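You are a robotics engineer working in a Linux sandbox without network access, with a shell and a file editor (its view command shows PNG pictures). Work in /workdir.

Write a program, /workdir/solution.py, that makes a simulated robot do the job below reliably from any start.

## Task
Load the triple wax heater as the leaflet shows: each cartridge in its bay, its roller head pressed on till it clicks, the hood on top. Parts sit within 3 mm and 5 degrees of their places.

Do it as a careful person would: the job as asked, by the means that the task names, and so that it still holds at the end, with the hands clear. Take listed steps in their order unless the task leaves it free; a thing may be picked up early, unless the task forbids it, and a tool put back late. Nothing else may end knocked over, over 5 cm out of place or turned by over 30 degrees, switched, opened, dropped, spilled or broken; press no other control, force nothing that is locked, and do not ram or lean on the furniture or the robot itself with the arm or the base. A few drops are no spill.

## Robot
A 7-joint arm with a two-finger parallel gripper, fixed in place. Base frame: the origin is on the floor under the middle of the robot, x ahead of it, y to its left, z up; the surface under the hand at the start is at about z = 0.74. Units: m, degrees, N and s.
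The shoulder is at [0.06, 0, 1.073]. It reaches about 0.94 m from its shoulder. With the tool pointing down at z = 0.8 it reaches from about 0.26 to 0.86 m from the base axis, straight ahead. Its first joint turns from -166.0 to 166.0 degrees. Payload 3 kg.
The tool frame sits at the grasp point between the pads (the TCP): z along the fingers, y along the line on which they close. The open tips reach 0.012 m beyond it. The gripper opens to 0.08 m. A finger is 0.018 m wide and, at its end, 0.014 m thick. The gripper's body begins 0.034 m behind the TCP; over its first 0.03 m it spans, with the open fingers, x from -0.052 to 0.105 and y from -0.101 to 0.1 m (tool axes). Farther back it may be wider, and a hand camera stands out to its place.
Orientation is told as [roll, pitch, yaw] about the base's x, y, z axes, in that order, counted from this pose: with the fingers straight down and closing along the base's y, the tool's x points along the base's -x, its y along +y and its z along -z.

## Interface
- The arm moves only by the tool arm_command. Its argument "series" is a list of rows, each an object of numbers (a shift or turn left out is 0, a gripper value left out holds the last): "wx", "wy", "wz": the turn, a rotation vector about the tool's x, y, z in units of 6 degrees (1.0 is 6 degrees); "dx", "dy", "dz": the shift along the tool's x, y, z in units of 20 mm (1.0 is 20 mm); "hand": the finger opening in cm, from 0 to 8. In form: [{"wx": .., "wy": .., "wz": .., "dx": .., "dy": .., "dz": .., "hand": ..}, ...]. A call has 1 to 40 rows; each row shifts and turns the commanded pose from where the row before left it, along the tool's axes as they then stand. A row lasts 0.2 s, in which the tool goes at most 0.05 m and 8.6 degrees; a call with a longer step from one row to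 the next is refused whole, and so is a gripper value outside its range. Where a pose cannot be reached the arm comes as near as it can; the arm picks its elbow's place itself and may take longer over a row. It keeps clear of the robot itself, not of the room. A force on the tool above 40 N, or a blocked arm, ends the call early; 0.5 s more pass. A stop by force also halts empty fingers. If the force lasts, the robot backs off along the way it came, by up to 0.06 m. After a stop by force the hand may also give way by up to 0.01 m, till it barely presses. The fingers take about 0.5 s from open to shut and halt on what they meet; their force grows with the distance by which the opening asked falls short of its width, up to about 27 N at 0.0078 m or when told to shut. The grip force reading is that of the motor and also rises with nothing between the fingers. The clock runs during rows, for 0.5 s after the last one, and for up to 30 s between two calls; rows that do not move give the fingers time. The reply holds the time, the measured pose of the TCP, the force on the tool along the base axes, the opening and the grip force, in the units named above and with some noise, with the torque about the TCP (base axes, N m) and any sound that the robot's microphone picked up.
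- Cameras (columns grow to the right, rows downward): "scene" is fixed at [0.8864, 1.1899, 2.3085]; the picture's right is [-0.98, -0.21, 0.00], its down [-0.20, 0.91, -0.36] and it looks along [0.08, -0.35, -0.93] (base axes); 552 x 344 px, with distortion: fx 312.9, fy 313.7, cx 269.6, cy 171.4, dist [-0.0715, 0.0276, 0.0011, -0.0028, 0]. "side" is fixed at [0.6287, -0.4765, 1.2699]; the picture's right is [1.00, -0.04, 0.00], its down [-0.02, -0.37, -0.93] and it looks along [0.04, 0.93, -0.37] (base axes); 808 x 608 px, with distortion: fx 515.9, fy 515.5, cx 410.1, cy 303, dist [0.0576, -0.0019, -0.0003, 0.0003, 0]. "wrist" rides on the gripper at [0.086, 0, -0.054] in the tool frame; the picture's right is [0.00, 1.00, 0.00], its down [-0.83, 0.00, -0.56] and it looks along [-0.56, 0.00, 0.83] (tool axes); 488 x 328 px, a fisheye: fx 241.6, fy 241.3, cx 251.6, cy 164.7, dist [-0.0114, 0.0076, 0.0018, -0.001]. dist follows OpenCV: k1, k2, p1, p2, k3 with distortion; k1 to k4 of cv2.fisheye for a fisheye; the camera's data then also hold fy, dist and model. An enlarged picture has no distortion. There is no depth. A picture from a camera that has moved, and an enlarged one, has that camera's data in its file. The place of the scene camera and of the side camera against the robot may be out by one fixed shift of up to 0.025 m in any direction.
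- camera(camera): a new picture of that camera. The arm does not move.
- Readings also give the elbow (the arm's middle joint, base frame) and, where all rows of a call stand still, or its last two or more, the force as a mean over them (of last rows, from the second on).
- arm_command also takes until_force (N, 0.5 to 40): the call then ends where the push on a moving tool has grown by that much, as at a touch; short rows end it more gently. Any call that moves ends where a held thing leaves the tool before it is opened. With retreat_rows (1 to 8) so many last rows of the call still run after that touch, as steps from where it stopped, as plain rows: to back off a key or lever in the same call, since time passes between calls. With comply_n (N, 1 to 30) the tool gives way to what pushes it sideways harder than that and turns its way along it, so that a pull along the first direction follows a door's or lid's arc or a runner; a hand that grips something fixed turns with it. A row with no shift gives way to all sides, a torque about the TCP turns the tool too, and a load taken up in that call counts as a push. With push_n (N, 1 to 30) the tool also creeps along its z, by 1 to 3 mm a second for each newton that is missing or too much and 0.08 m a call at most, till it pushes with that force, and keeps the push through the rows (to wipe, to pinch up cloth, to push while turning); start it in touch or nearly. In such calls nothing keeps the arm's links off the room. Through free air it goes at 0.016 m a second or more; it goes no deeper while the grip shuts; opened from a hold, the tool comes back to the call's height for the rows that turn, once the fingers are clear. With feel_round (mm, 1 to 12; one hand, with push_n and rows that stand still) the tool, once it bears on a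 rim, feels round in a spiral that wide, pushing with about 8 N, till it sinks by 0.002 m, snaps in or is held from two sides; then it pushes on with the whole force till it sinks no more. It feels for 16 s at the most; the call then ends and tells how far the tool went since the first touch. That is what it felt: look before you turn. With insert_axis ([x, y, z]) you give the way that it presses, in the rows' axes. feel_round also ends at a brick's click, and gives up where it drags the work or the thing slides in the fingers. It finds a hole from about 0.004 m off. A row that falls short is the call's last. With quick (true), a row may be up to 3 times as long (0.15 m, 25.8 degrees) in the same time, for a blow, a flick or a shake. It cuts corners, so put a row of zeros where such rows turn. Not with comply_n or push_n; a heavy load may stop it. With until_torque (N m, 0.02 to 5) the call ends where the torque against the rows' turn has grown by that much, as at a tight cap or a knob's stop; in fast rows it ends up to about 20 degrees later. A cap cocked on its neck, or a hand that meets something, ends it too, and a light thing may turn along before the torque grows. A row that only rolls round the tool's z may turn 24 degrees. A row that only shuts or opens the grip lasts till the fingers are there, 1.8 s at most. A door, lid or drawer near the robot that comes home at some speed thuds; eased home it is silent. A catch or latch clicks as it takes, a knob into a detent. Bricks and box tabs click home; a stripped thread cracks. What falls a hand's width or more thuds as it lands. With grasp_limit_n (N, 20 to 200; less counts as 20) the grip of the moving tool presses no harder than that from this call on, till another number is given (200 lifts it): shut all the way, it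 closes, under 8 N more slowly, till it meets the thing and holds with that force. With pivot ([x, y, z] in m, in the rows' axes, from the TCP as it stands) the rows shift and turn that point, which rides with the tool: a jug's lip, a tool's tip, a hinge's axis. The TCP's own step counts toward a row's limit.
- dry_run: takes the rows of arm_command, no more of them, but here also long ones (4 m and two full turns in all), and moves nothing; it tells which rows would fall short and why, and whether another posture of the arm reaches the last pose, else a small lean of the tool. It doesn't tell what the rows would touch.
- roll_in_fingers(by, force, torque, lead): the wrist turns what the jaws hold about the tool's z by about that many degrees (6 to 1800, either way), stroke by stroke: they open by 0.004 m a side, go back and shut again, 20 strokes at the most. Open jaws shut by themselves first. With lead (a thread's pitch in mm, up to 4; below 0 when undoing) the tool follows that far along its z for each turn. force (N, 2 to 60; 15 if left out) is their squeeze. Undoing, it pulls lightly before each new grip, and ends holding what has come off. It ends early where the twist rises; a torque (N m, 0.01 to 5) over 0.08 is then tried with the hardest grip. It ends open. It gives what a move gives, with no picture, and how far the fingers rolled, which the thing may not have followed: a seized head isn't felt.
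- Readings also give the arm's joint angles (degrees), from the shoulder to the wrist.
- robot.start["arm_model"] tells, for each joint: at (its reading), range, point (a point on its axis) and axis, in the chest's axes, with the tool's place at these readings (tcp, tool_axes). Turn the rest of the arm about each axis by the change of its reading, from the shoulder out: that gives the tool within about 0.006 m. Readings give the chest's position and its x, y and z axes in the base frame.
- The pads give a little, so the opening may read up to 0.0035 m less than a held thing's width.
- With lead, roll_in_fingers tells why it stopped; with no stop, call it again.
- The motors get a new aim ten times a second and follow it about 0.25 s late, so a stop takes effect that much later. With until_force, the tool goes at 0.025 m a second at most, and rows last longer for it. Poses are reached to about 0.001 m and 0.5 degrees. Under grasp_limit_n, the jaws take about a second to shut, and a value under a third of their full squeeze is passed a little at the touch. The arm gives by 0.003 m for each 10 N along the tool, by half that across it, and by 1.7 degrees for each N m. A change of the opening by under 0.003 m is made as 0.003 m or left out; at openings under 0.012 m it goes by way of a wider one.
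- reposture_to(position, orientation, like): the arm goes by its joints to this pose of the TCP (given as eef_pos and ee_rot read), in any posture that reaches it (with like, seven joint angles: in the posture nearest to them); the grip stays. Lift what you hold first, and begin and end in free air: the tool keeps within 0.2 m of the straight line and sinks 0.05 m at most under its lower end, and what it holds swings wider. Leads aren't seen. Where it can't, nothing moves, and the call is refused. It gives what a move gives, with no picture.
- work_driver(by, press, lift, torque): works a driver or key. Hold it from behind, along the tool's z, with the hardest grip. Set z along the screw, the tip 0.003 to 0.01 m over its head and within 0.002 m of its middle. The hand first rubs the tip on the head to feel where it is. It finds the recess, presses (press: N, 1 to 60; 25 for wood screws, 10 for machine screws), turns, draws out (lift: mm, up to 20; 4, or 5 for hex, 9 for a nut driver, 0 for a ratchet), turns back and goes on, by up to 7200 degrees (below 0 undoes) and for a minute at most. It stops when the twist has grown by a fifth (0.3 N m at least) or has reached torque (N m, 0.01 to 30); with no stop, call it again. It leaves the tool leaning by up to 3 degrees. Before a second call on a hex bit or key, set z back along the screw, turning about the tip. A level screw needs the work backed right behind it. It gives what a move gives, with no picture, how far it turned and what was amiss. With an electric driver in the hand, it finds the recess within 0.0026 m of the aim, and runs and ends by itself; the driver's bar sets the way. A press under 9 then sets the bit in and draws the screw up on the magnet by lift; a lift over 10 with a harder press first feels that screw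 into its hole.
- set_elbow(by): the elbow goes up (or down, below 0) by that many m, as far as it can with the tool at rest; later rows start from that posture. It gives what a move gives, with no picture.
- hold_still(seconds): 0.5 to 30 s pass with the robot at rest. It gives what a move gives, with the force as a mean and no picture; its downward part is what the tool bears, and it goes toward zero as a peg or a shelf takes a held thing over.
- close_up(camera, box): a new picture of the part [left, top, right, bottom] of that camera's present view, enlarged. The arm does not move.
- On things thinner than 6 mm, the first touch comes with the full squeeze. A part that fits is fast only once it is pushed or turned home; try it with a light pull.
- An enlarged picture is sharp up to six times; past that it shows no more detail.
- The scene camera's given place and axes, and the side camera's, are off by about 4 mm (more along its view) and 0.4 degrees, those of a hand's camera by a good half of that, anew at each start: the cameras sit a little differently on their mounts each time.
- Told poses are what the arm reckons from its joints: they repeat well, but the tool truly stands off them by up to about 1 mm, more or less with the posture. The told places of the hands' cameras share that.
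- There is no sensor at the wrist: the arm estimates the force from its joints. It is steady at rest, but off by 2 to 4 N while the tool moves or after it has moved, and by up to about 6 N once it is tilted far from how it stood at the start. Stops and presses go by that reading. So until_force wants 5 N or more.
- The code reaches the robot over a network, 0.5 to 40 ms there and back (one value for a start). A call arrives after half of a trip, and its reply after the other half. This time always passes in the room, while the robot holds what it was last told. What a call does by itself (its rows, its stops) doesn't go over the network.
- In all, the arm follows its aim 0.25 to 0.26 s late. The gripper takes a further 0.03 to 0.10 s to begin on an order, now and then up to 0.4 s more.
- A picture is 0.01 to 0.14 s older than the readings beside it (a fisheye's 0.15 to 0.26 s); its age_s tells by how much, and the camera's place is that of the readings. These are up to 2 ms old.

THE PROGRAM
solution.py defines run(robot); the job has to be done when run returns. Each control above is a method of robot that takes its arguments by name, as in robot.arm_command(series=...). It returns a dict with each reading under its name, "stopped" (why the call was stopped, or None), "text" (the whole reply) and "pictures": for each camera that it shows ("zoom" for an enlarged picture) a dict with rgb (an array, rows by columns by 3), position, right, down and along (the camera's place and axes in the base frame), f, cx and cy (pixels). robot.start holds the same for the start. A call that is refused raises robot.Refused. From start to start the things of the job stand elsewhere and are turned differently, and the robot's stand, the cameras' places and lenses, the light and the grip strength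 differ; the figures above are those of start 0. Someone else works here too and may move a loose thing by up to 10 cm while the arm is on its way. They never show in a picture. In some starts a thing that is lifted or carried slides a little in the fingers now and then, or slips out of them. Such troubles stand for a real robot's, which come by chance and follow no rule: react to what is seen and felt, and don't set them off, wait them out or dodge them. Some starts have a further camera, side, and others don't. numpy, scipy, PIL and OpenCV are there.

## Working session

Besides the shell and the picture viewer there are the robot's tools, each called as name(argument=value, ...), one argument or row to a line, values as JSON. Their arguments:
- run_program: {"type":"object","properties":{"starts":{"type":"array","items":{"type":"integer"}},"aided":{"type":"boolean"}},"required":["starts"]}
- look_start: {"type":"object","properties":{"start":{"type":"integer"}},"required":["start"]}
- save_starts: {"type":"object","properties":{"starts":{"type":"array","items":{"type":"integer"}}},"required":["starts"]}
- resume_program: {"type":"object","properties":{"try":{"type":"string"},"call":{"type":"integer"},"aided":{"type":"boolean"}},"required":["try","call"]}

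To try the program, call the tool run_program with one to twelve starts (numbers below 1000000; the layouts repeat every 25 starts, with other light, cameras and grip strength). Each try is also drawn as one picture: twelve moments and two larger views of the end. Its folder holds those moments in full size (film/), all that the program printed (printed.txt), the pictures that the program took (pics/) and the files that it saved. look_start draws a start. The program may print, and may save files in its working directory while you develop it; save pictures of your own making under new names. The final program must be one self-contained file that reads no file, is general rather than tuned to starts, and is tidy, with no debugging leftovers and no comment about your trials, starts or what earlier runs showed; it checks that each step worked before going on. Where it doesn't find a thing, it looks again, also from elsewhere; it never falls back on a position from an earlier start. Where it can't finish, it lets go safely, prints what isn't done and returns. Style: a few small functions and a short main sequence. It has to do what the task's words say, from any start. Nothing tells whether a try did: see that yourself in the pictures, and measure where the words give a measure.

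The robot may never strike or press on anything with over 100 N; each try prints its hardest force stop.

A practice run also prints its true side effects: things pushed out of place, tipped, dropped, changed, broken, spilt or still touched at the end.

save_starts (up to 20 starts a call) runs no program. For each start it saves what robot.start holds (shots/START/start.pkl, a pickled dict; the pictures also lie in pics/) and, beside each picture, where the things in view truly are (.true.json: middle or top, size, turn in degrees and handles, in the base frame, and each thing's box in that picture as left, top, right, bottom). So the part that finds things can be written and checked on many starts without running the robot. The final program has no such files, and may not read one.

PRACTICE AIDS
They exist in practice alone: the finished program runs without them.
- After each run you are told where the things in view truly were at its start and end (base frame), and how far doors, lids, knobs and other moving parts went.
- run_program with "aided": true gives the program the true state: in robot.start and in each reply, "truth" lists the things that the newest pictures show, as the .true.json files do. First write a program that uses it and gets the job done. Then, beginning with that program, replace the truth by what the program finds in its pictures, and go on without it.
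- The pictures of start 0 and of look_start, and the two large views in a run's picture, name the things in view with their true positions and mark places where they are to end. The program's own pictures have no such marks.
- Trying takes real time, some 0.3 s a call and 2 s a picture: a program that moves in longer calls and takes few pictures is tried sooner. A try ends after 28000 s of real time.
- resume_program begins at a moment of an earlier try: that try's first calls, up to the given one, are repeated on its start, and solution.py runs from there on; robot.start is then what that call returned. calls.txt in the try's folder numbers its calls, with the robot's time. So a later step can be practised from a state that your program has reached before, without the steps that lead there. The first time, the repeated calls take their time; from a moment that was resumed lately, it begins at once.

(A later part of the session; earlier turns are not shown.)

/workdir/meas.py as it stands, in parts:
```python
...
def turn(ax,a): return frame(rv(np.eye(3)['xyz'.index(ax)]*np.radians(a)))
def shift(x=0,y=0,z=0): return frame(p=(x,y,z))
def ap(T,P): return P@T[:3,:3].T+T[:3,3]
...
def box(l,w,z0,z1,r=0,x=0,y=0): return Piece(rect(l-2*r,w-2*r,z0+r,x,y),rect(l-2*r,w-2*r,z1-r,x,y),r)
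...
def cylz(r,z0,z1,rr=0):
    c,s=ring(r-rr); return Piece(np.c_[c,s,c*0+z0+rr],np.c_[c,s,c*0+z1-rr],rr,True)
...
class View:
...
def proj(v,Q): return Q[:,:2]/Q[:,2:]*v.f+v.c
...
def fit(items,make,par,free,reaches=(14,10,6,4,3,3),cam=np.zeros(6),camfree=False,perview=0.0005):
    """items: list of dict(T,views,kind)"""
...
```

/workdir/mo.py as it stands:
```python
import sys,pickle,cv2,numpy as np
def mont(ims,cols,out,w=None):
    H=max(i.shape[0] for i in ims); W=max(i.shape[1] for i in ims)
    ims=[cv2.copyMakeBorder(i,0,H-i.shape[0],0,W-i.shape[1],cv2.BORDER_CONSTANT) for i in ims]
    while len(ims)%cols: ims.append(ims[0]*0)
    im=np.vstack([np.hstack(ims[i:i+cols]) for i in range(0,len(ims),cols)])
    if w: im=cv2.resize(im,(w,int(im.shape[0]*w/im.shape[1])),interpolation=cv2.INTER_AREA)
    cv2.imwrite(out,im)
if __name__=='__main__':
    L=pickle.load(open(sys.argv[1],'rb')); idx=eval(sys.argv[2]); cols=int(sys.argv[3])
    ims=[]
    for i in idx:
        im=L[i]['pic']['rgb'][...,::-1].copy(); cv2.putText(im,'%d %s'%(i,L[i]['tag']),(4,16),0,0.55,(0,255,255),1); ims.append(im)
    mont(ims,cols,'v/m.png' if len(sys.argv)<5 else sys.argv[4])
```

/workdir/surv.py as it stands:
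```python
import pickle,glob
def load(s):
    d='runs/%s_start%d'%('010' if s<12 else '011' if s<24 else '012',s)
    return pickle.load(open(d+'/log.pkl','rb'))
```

View /workdir/v/m.png

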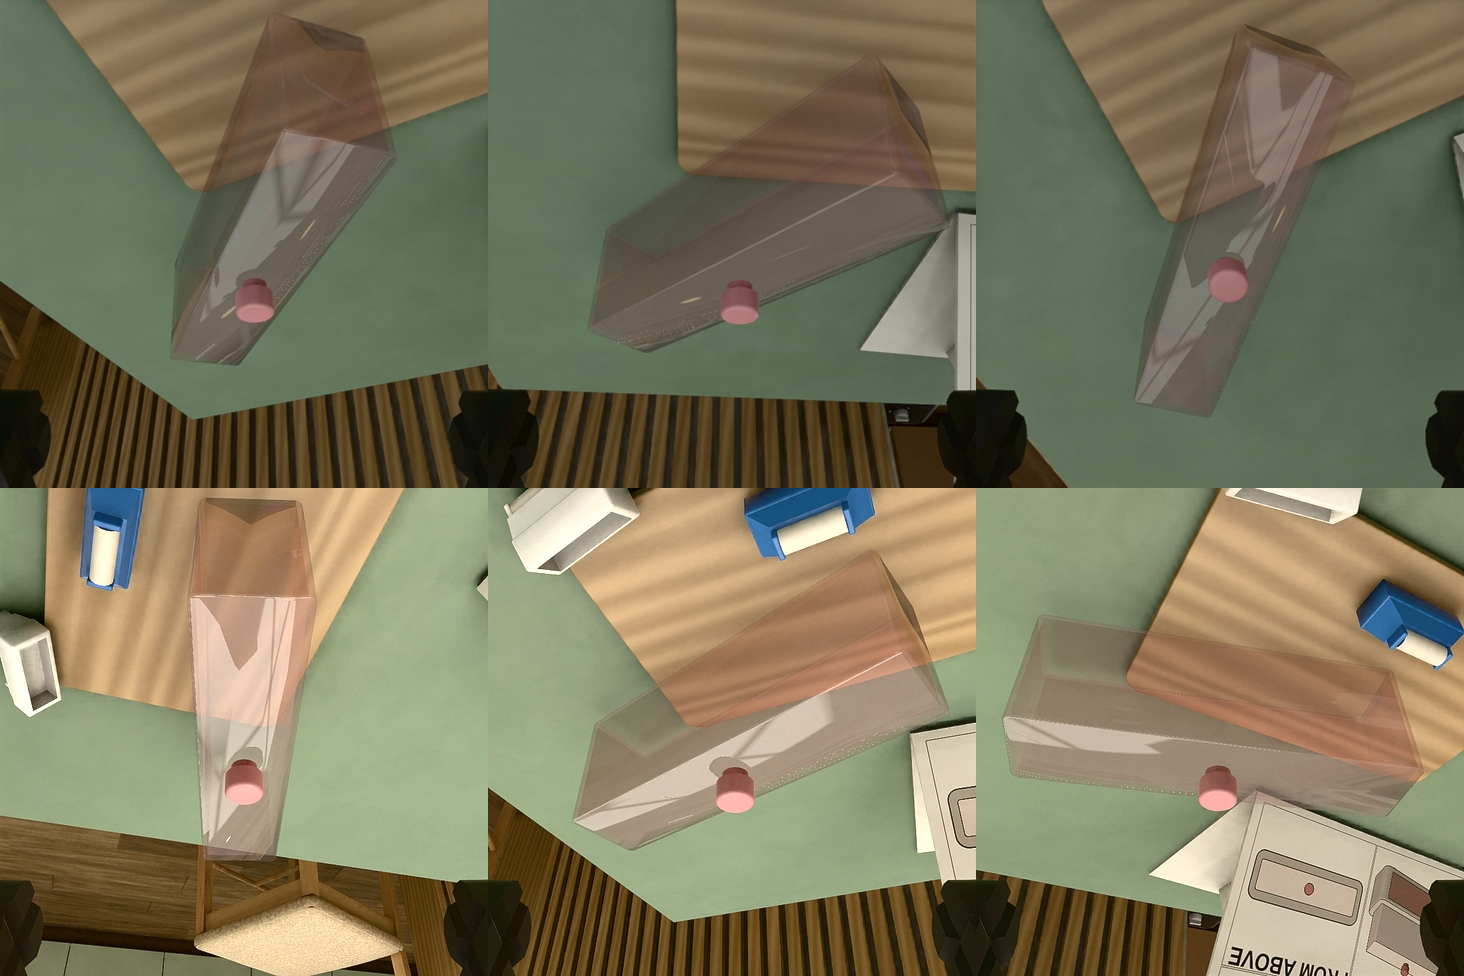

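```bash
cd /workdir; cat > m4.py <<'E'
from meas import *
A=pickle.load(open('runs/005_start0/log.pkl','rb')); B=pickle.load(open('runs/009_start7/log.pkl','rb'))
def hood(p,k):
    p={a:b/1e3 for a,b in p.items()}
    return [box(p['L'],p['W'],0,p['h'],p['r']),cylz(p['kr'],p['k0'],p['H'],p['krr']),cylz(p['sr'],p['h'],p['k0']+.001)],[]
par=dict(L=216,W=50,h=78,r=2,kr=8,k0=84,H=96,krr=1.5,sr=6)
items=[dict(kind='hood',T=shift(0.785,0.291,0.749)@turn('z',-30),views=[View(l['pic']) for l in B[4:7]])]
par,ims,cam=fit(items,hood,par,['W','h','r','kr','k0','H','sr','krr'],camfree=True,reaches=(10,8,6,5,4,3,3,2))
from surv import load
S=load(5); 
def fish(P,X):
    q=(X-P['position'])@np.c_[P['right'],P['down'],P['along']]; r=np.hypot(q[:,0],q[:,1]); th=np.arctan2(r,q[:,2]); k=P['dist']
    return np.array([P['cx'],P['cy']])+q[:,:2]/r[:,None]*(th*(1+k[0]*th**2+k[1]*th**4+k[2]*th**6+k[3]*th**8))[:,None]*[P['f'],P['fy']]
T=shift(0.839,0.191,0.74)@turn('z',-94)
for l in [l for l in S if l['tag']=='survey']:
    im=cv2.resize(l['pic']['rgb'][...,::-1],None,fx=2,fy=2,interpolation=cv2.INTER_CUBIC)
    V=np.array([[x,y,z] for x in(-.21,.21) for y,z in((-.0965,0),(.0965,0),(.0565,.265))])
    for i,j in((0,1),(1,2),(2,0),(3,4),(4,5),(5,3),(0,3),(2,5)):
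        for u in fish(l['pic'],ap(T,np.linspace(V[i],V[j],15))): cv2.circle(im,tuple(int(a*2+.5) for a in u),2,(0,0,255),-1)
    ims.append(im[168:,244:732] if len(ims)==4 else im[168:,:488] if len(ims)==3 else im[168:,488:])
mont(ims,3,'v/m.png')
E
python3 m4.py
```

```text
hood [0.7851 0.292  0.7467] [-29.5   0.4   0.2]
{'W': np.float64(49.07), 'h': np.float64(80.13), 'r': np.float64(0.97), 'kr': np.float64(9.9), 'k0': np.float64(85.01), 'H': np.float64(97.69), 'sr': np.float64(7.24), 'krr': np.float64(1.2)} cam [-0.69  0.8   0.94 -0.15  0.05  0.12] cost 0.08802462036673281
dv rms [0.1  0.18 0.34 0.02 0.02 0.  ]
```

View /workdir/v/m.png

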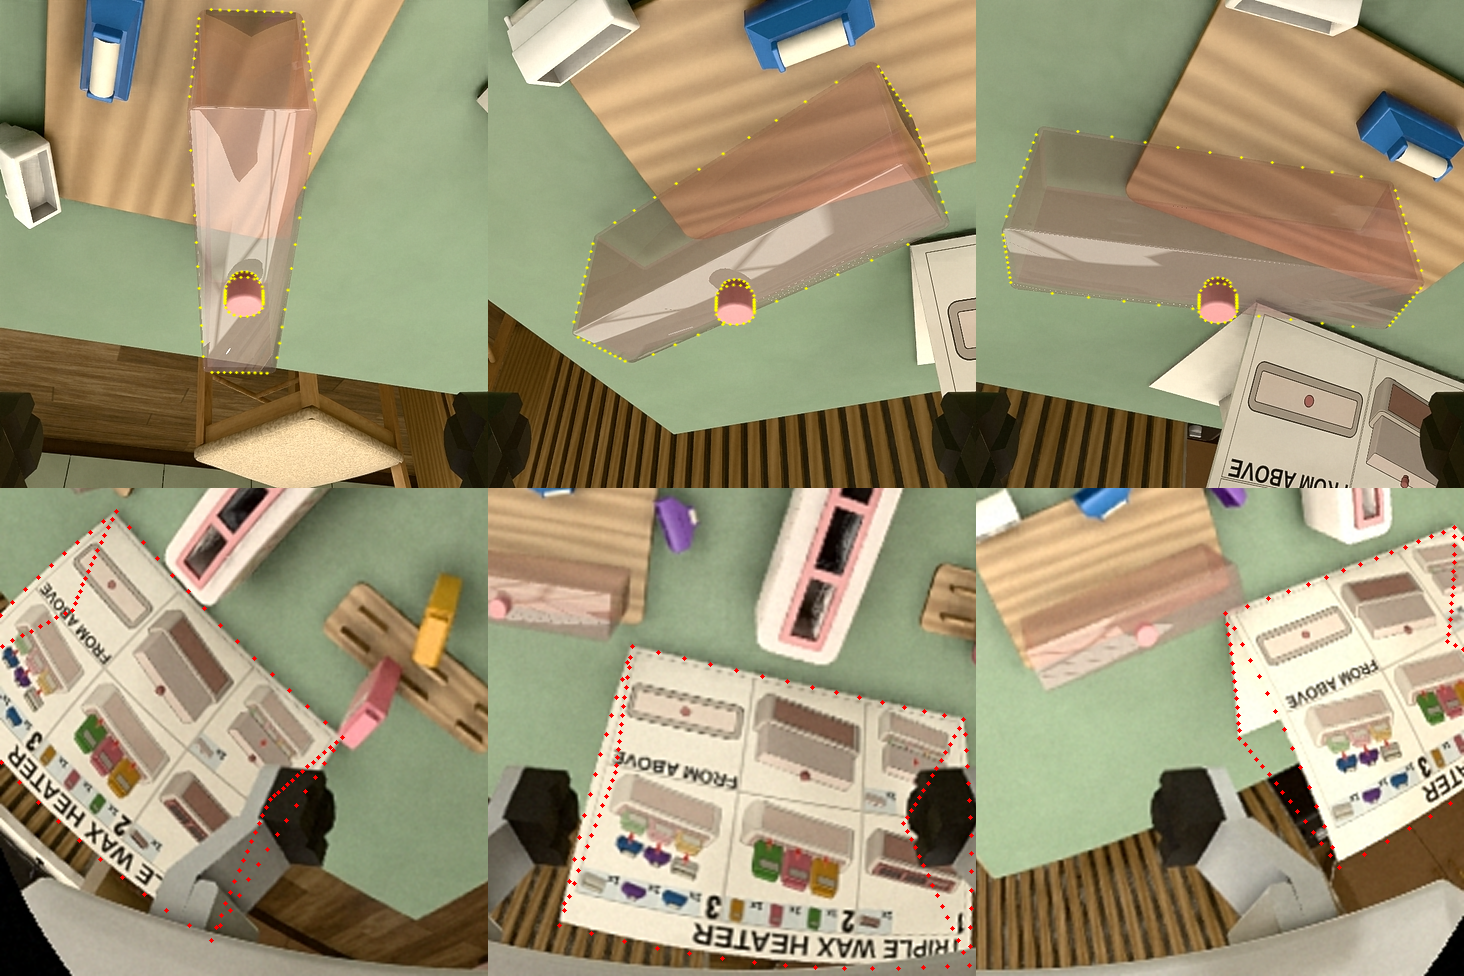

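```bash
cd /workdir
cat > m5.py <<'E'
from meas import *
from surv import load
def face(P,T,o,ex,ey,w,h,k=4):
    v=View(P); j,i=np.mgrid[:h*k,:w*k]; X=np.array(o)+(i[...,None]*np.array(ex)+j[...,None]*np.array(ey))/k
    u=proj(v,ap(np.linalg.inv(v.T0)@T,X.reshape(-1,3)/1e3)).reshape(h*k,w*k,2).astype(np.float32)
    return cv2.remap(v.rgb[...,::-1],u[...,0],u[...,1],cv2.INTER_CUBIC)
ims=[]
for s,p,y,k in((21,(0.385,0.498),9,2),(16,(0.409,0.611),22,2),(12,(0.34,0.557),-31,1)):
    L=[l for l in load(s) if l['tag'].startswith('triple')]
    ims.append(face(L[k]['pic'],shift(*p,0.74)@turn('z',y),(-125,-40,90),(1,0,0),(0,0,-1),250,90,3))
A=pickle.load(open('runs/005_start0/log.pkl','rb'))
for k in (23,): ims.append(face(A[k]['pic'],shift(0.414,0.416,0.74)@turn('z',-37.6),(-125,-40,90),(1,0,0),(0,0,-1),250,90,3))
for k in (27,31):
  for z in(9,25): ims.append(face(A[k]['pic'],shift(0.272,0.661,0.74)@turn('z',-45),(-125,45,z),(1,0,0),(0,-1,0),250,90,3))
mont(ims,2,'v/m.png')
E
python3 m5.py
```

```text
(no output)
```

View /workdir/v/m.png

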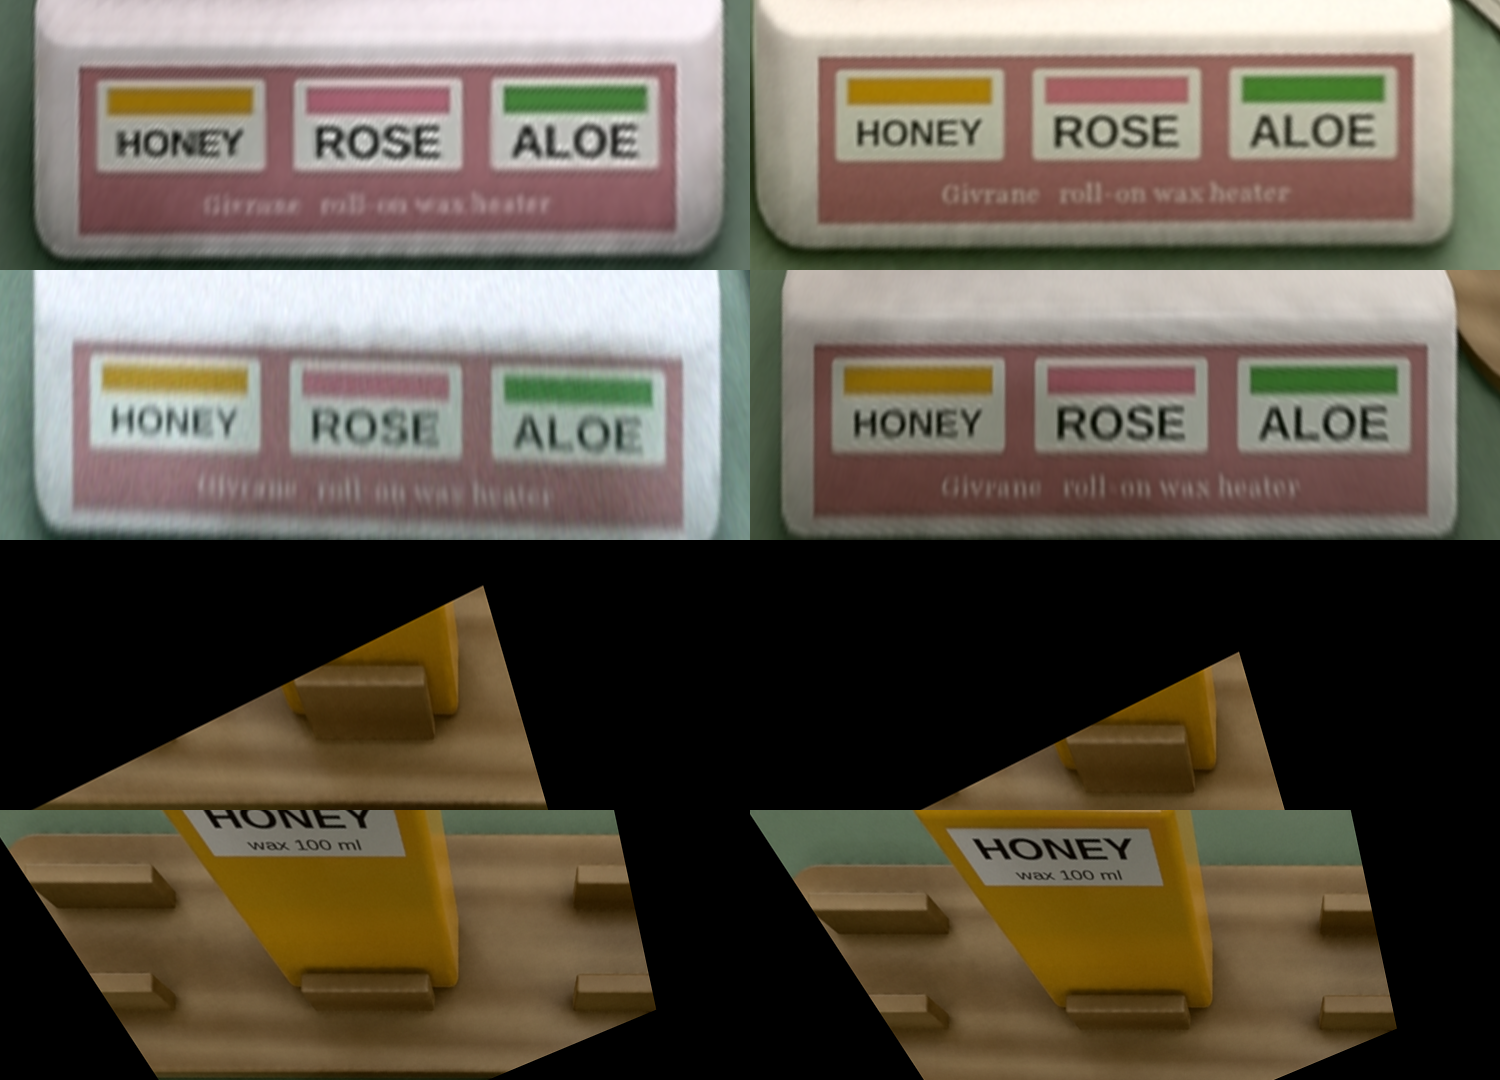

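```bash
cd /workdir
python3 - <<'E'
from surv import *
from mo import mont
import cv2,numpy as np
ims=[]
def tab(rgb):
    im=cv2.GaussianBlur(rgb,(0,0),1.5).astype(float)+4
    m=(im[...,1]>1.06*im[...,0])&(im[...,1]>1.02*im[...,2])
    return np.median(im[m]-4,0)
for s in (1,4,7,10,13,16,19,22):
    L=load(s); S=[l for l in L if l['tag']=='survey']; t=tab(S[1]['pic']['rgb']); g=np.array([0.85,1,0.87])/(t/t[1])
    for kind in(0,1):
        X=np.vstack([(cv2.GaussianBlur(l['pic']['rgb'],(0,0),1.2) if kind else l['pic']['rgb'][60:230,60:430]).reshape(-1,3) for l in L if (l['tag']!='survey')==kind])*g
        X=X[X.max(1)>45]; m=X.max(1)+10; x=(X[:,0]-(X[:,1]+X[:,2])/2)/m; y=.866*(X[:,1]-X[:,2])/m
        H=np.histogram2d(-y,x,180,[[-1,.8],[-.9,.9]])[0]; im=cv2.applyColorMap(np.clip(np.log1p(H)*(28 if kind else 45),0,255).astype(np.uint8),cv2.COLORMAP_INFERNO); im=cv2.resize(im,(360,360),interpolation=cv2.INTER_NEAREST)
        for k in range(-4,5): cv2.line(im,(180+40*k,0),(180+40*k,360),(70,70,70) if k else (150,150,150),1); cv2.line(im,(0,200+40*k),(360,200+40*k),(70,70,70) if k else (150,150,150),1)
        cv2.putText(im,str(s),(2,14),0,.5,(0,255,255),1); ims.append(im)
mont(ims,4,'v/m.png')
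E
```

```text
(no output)
```

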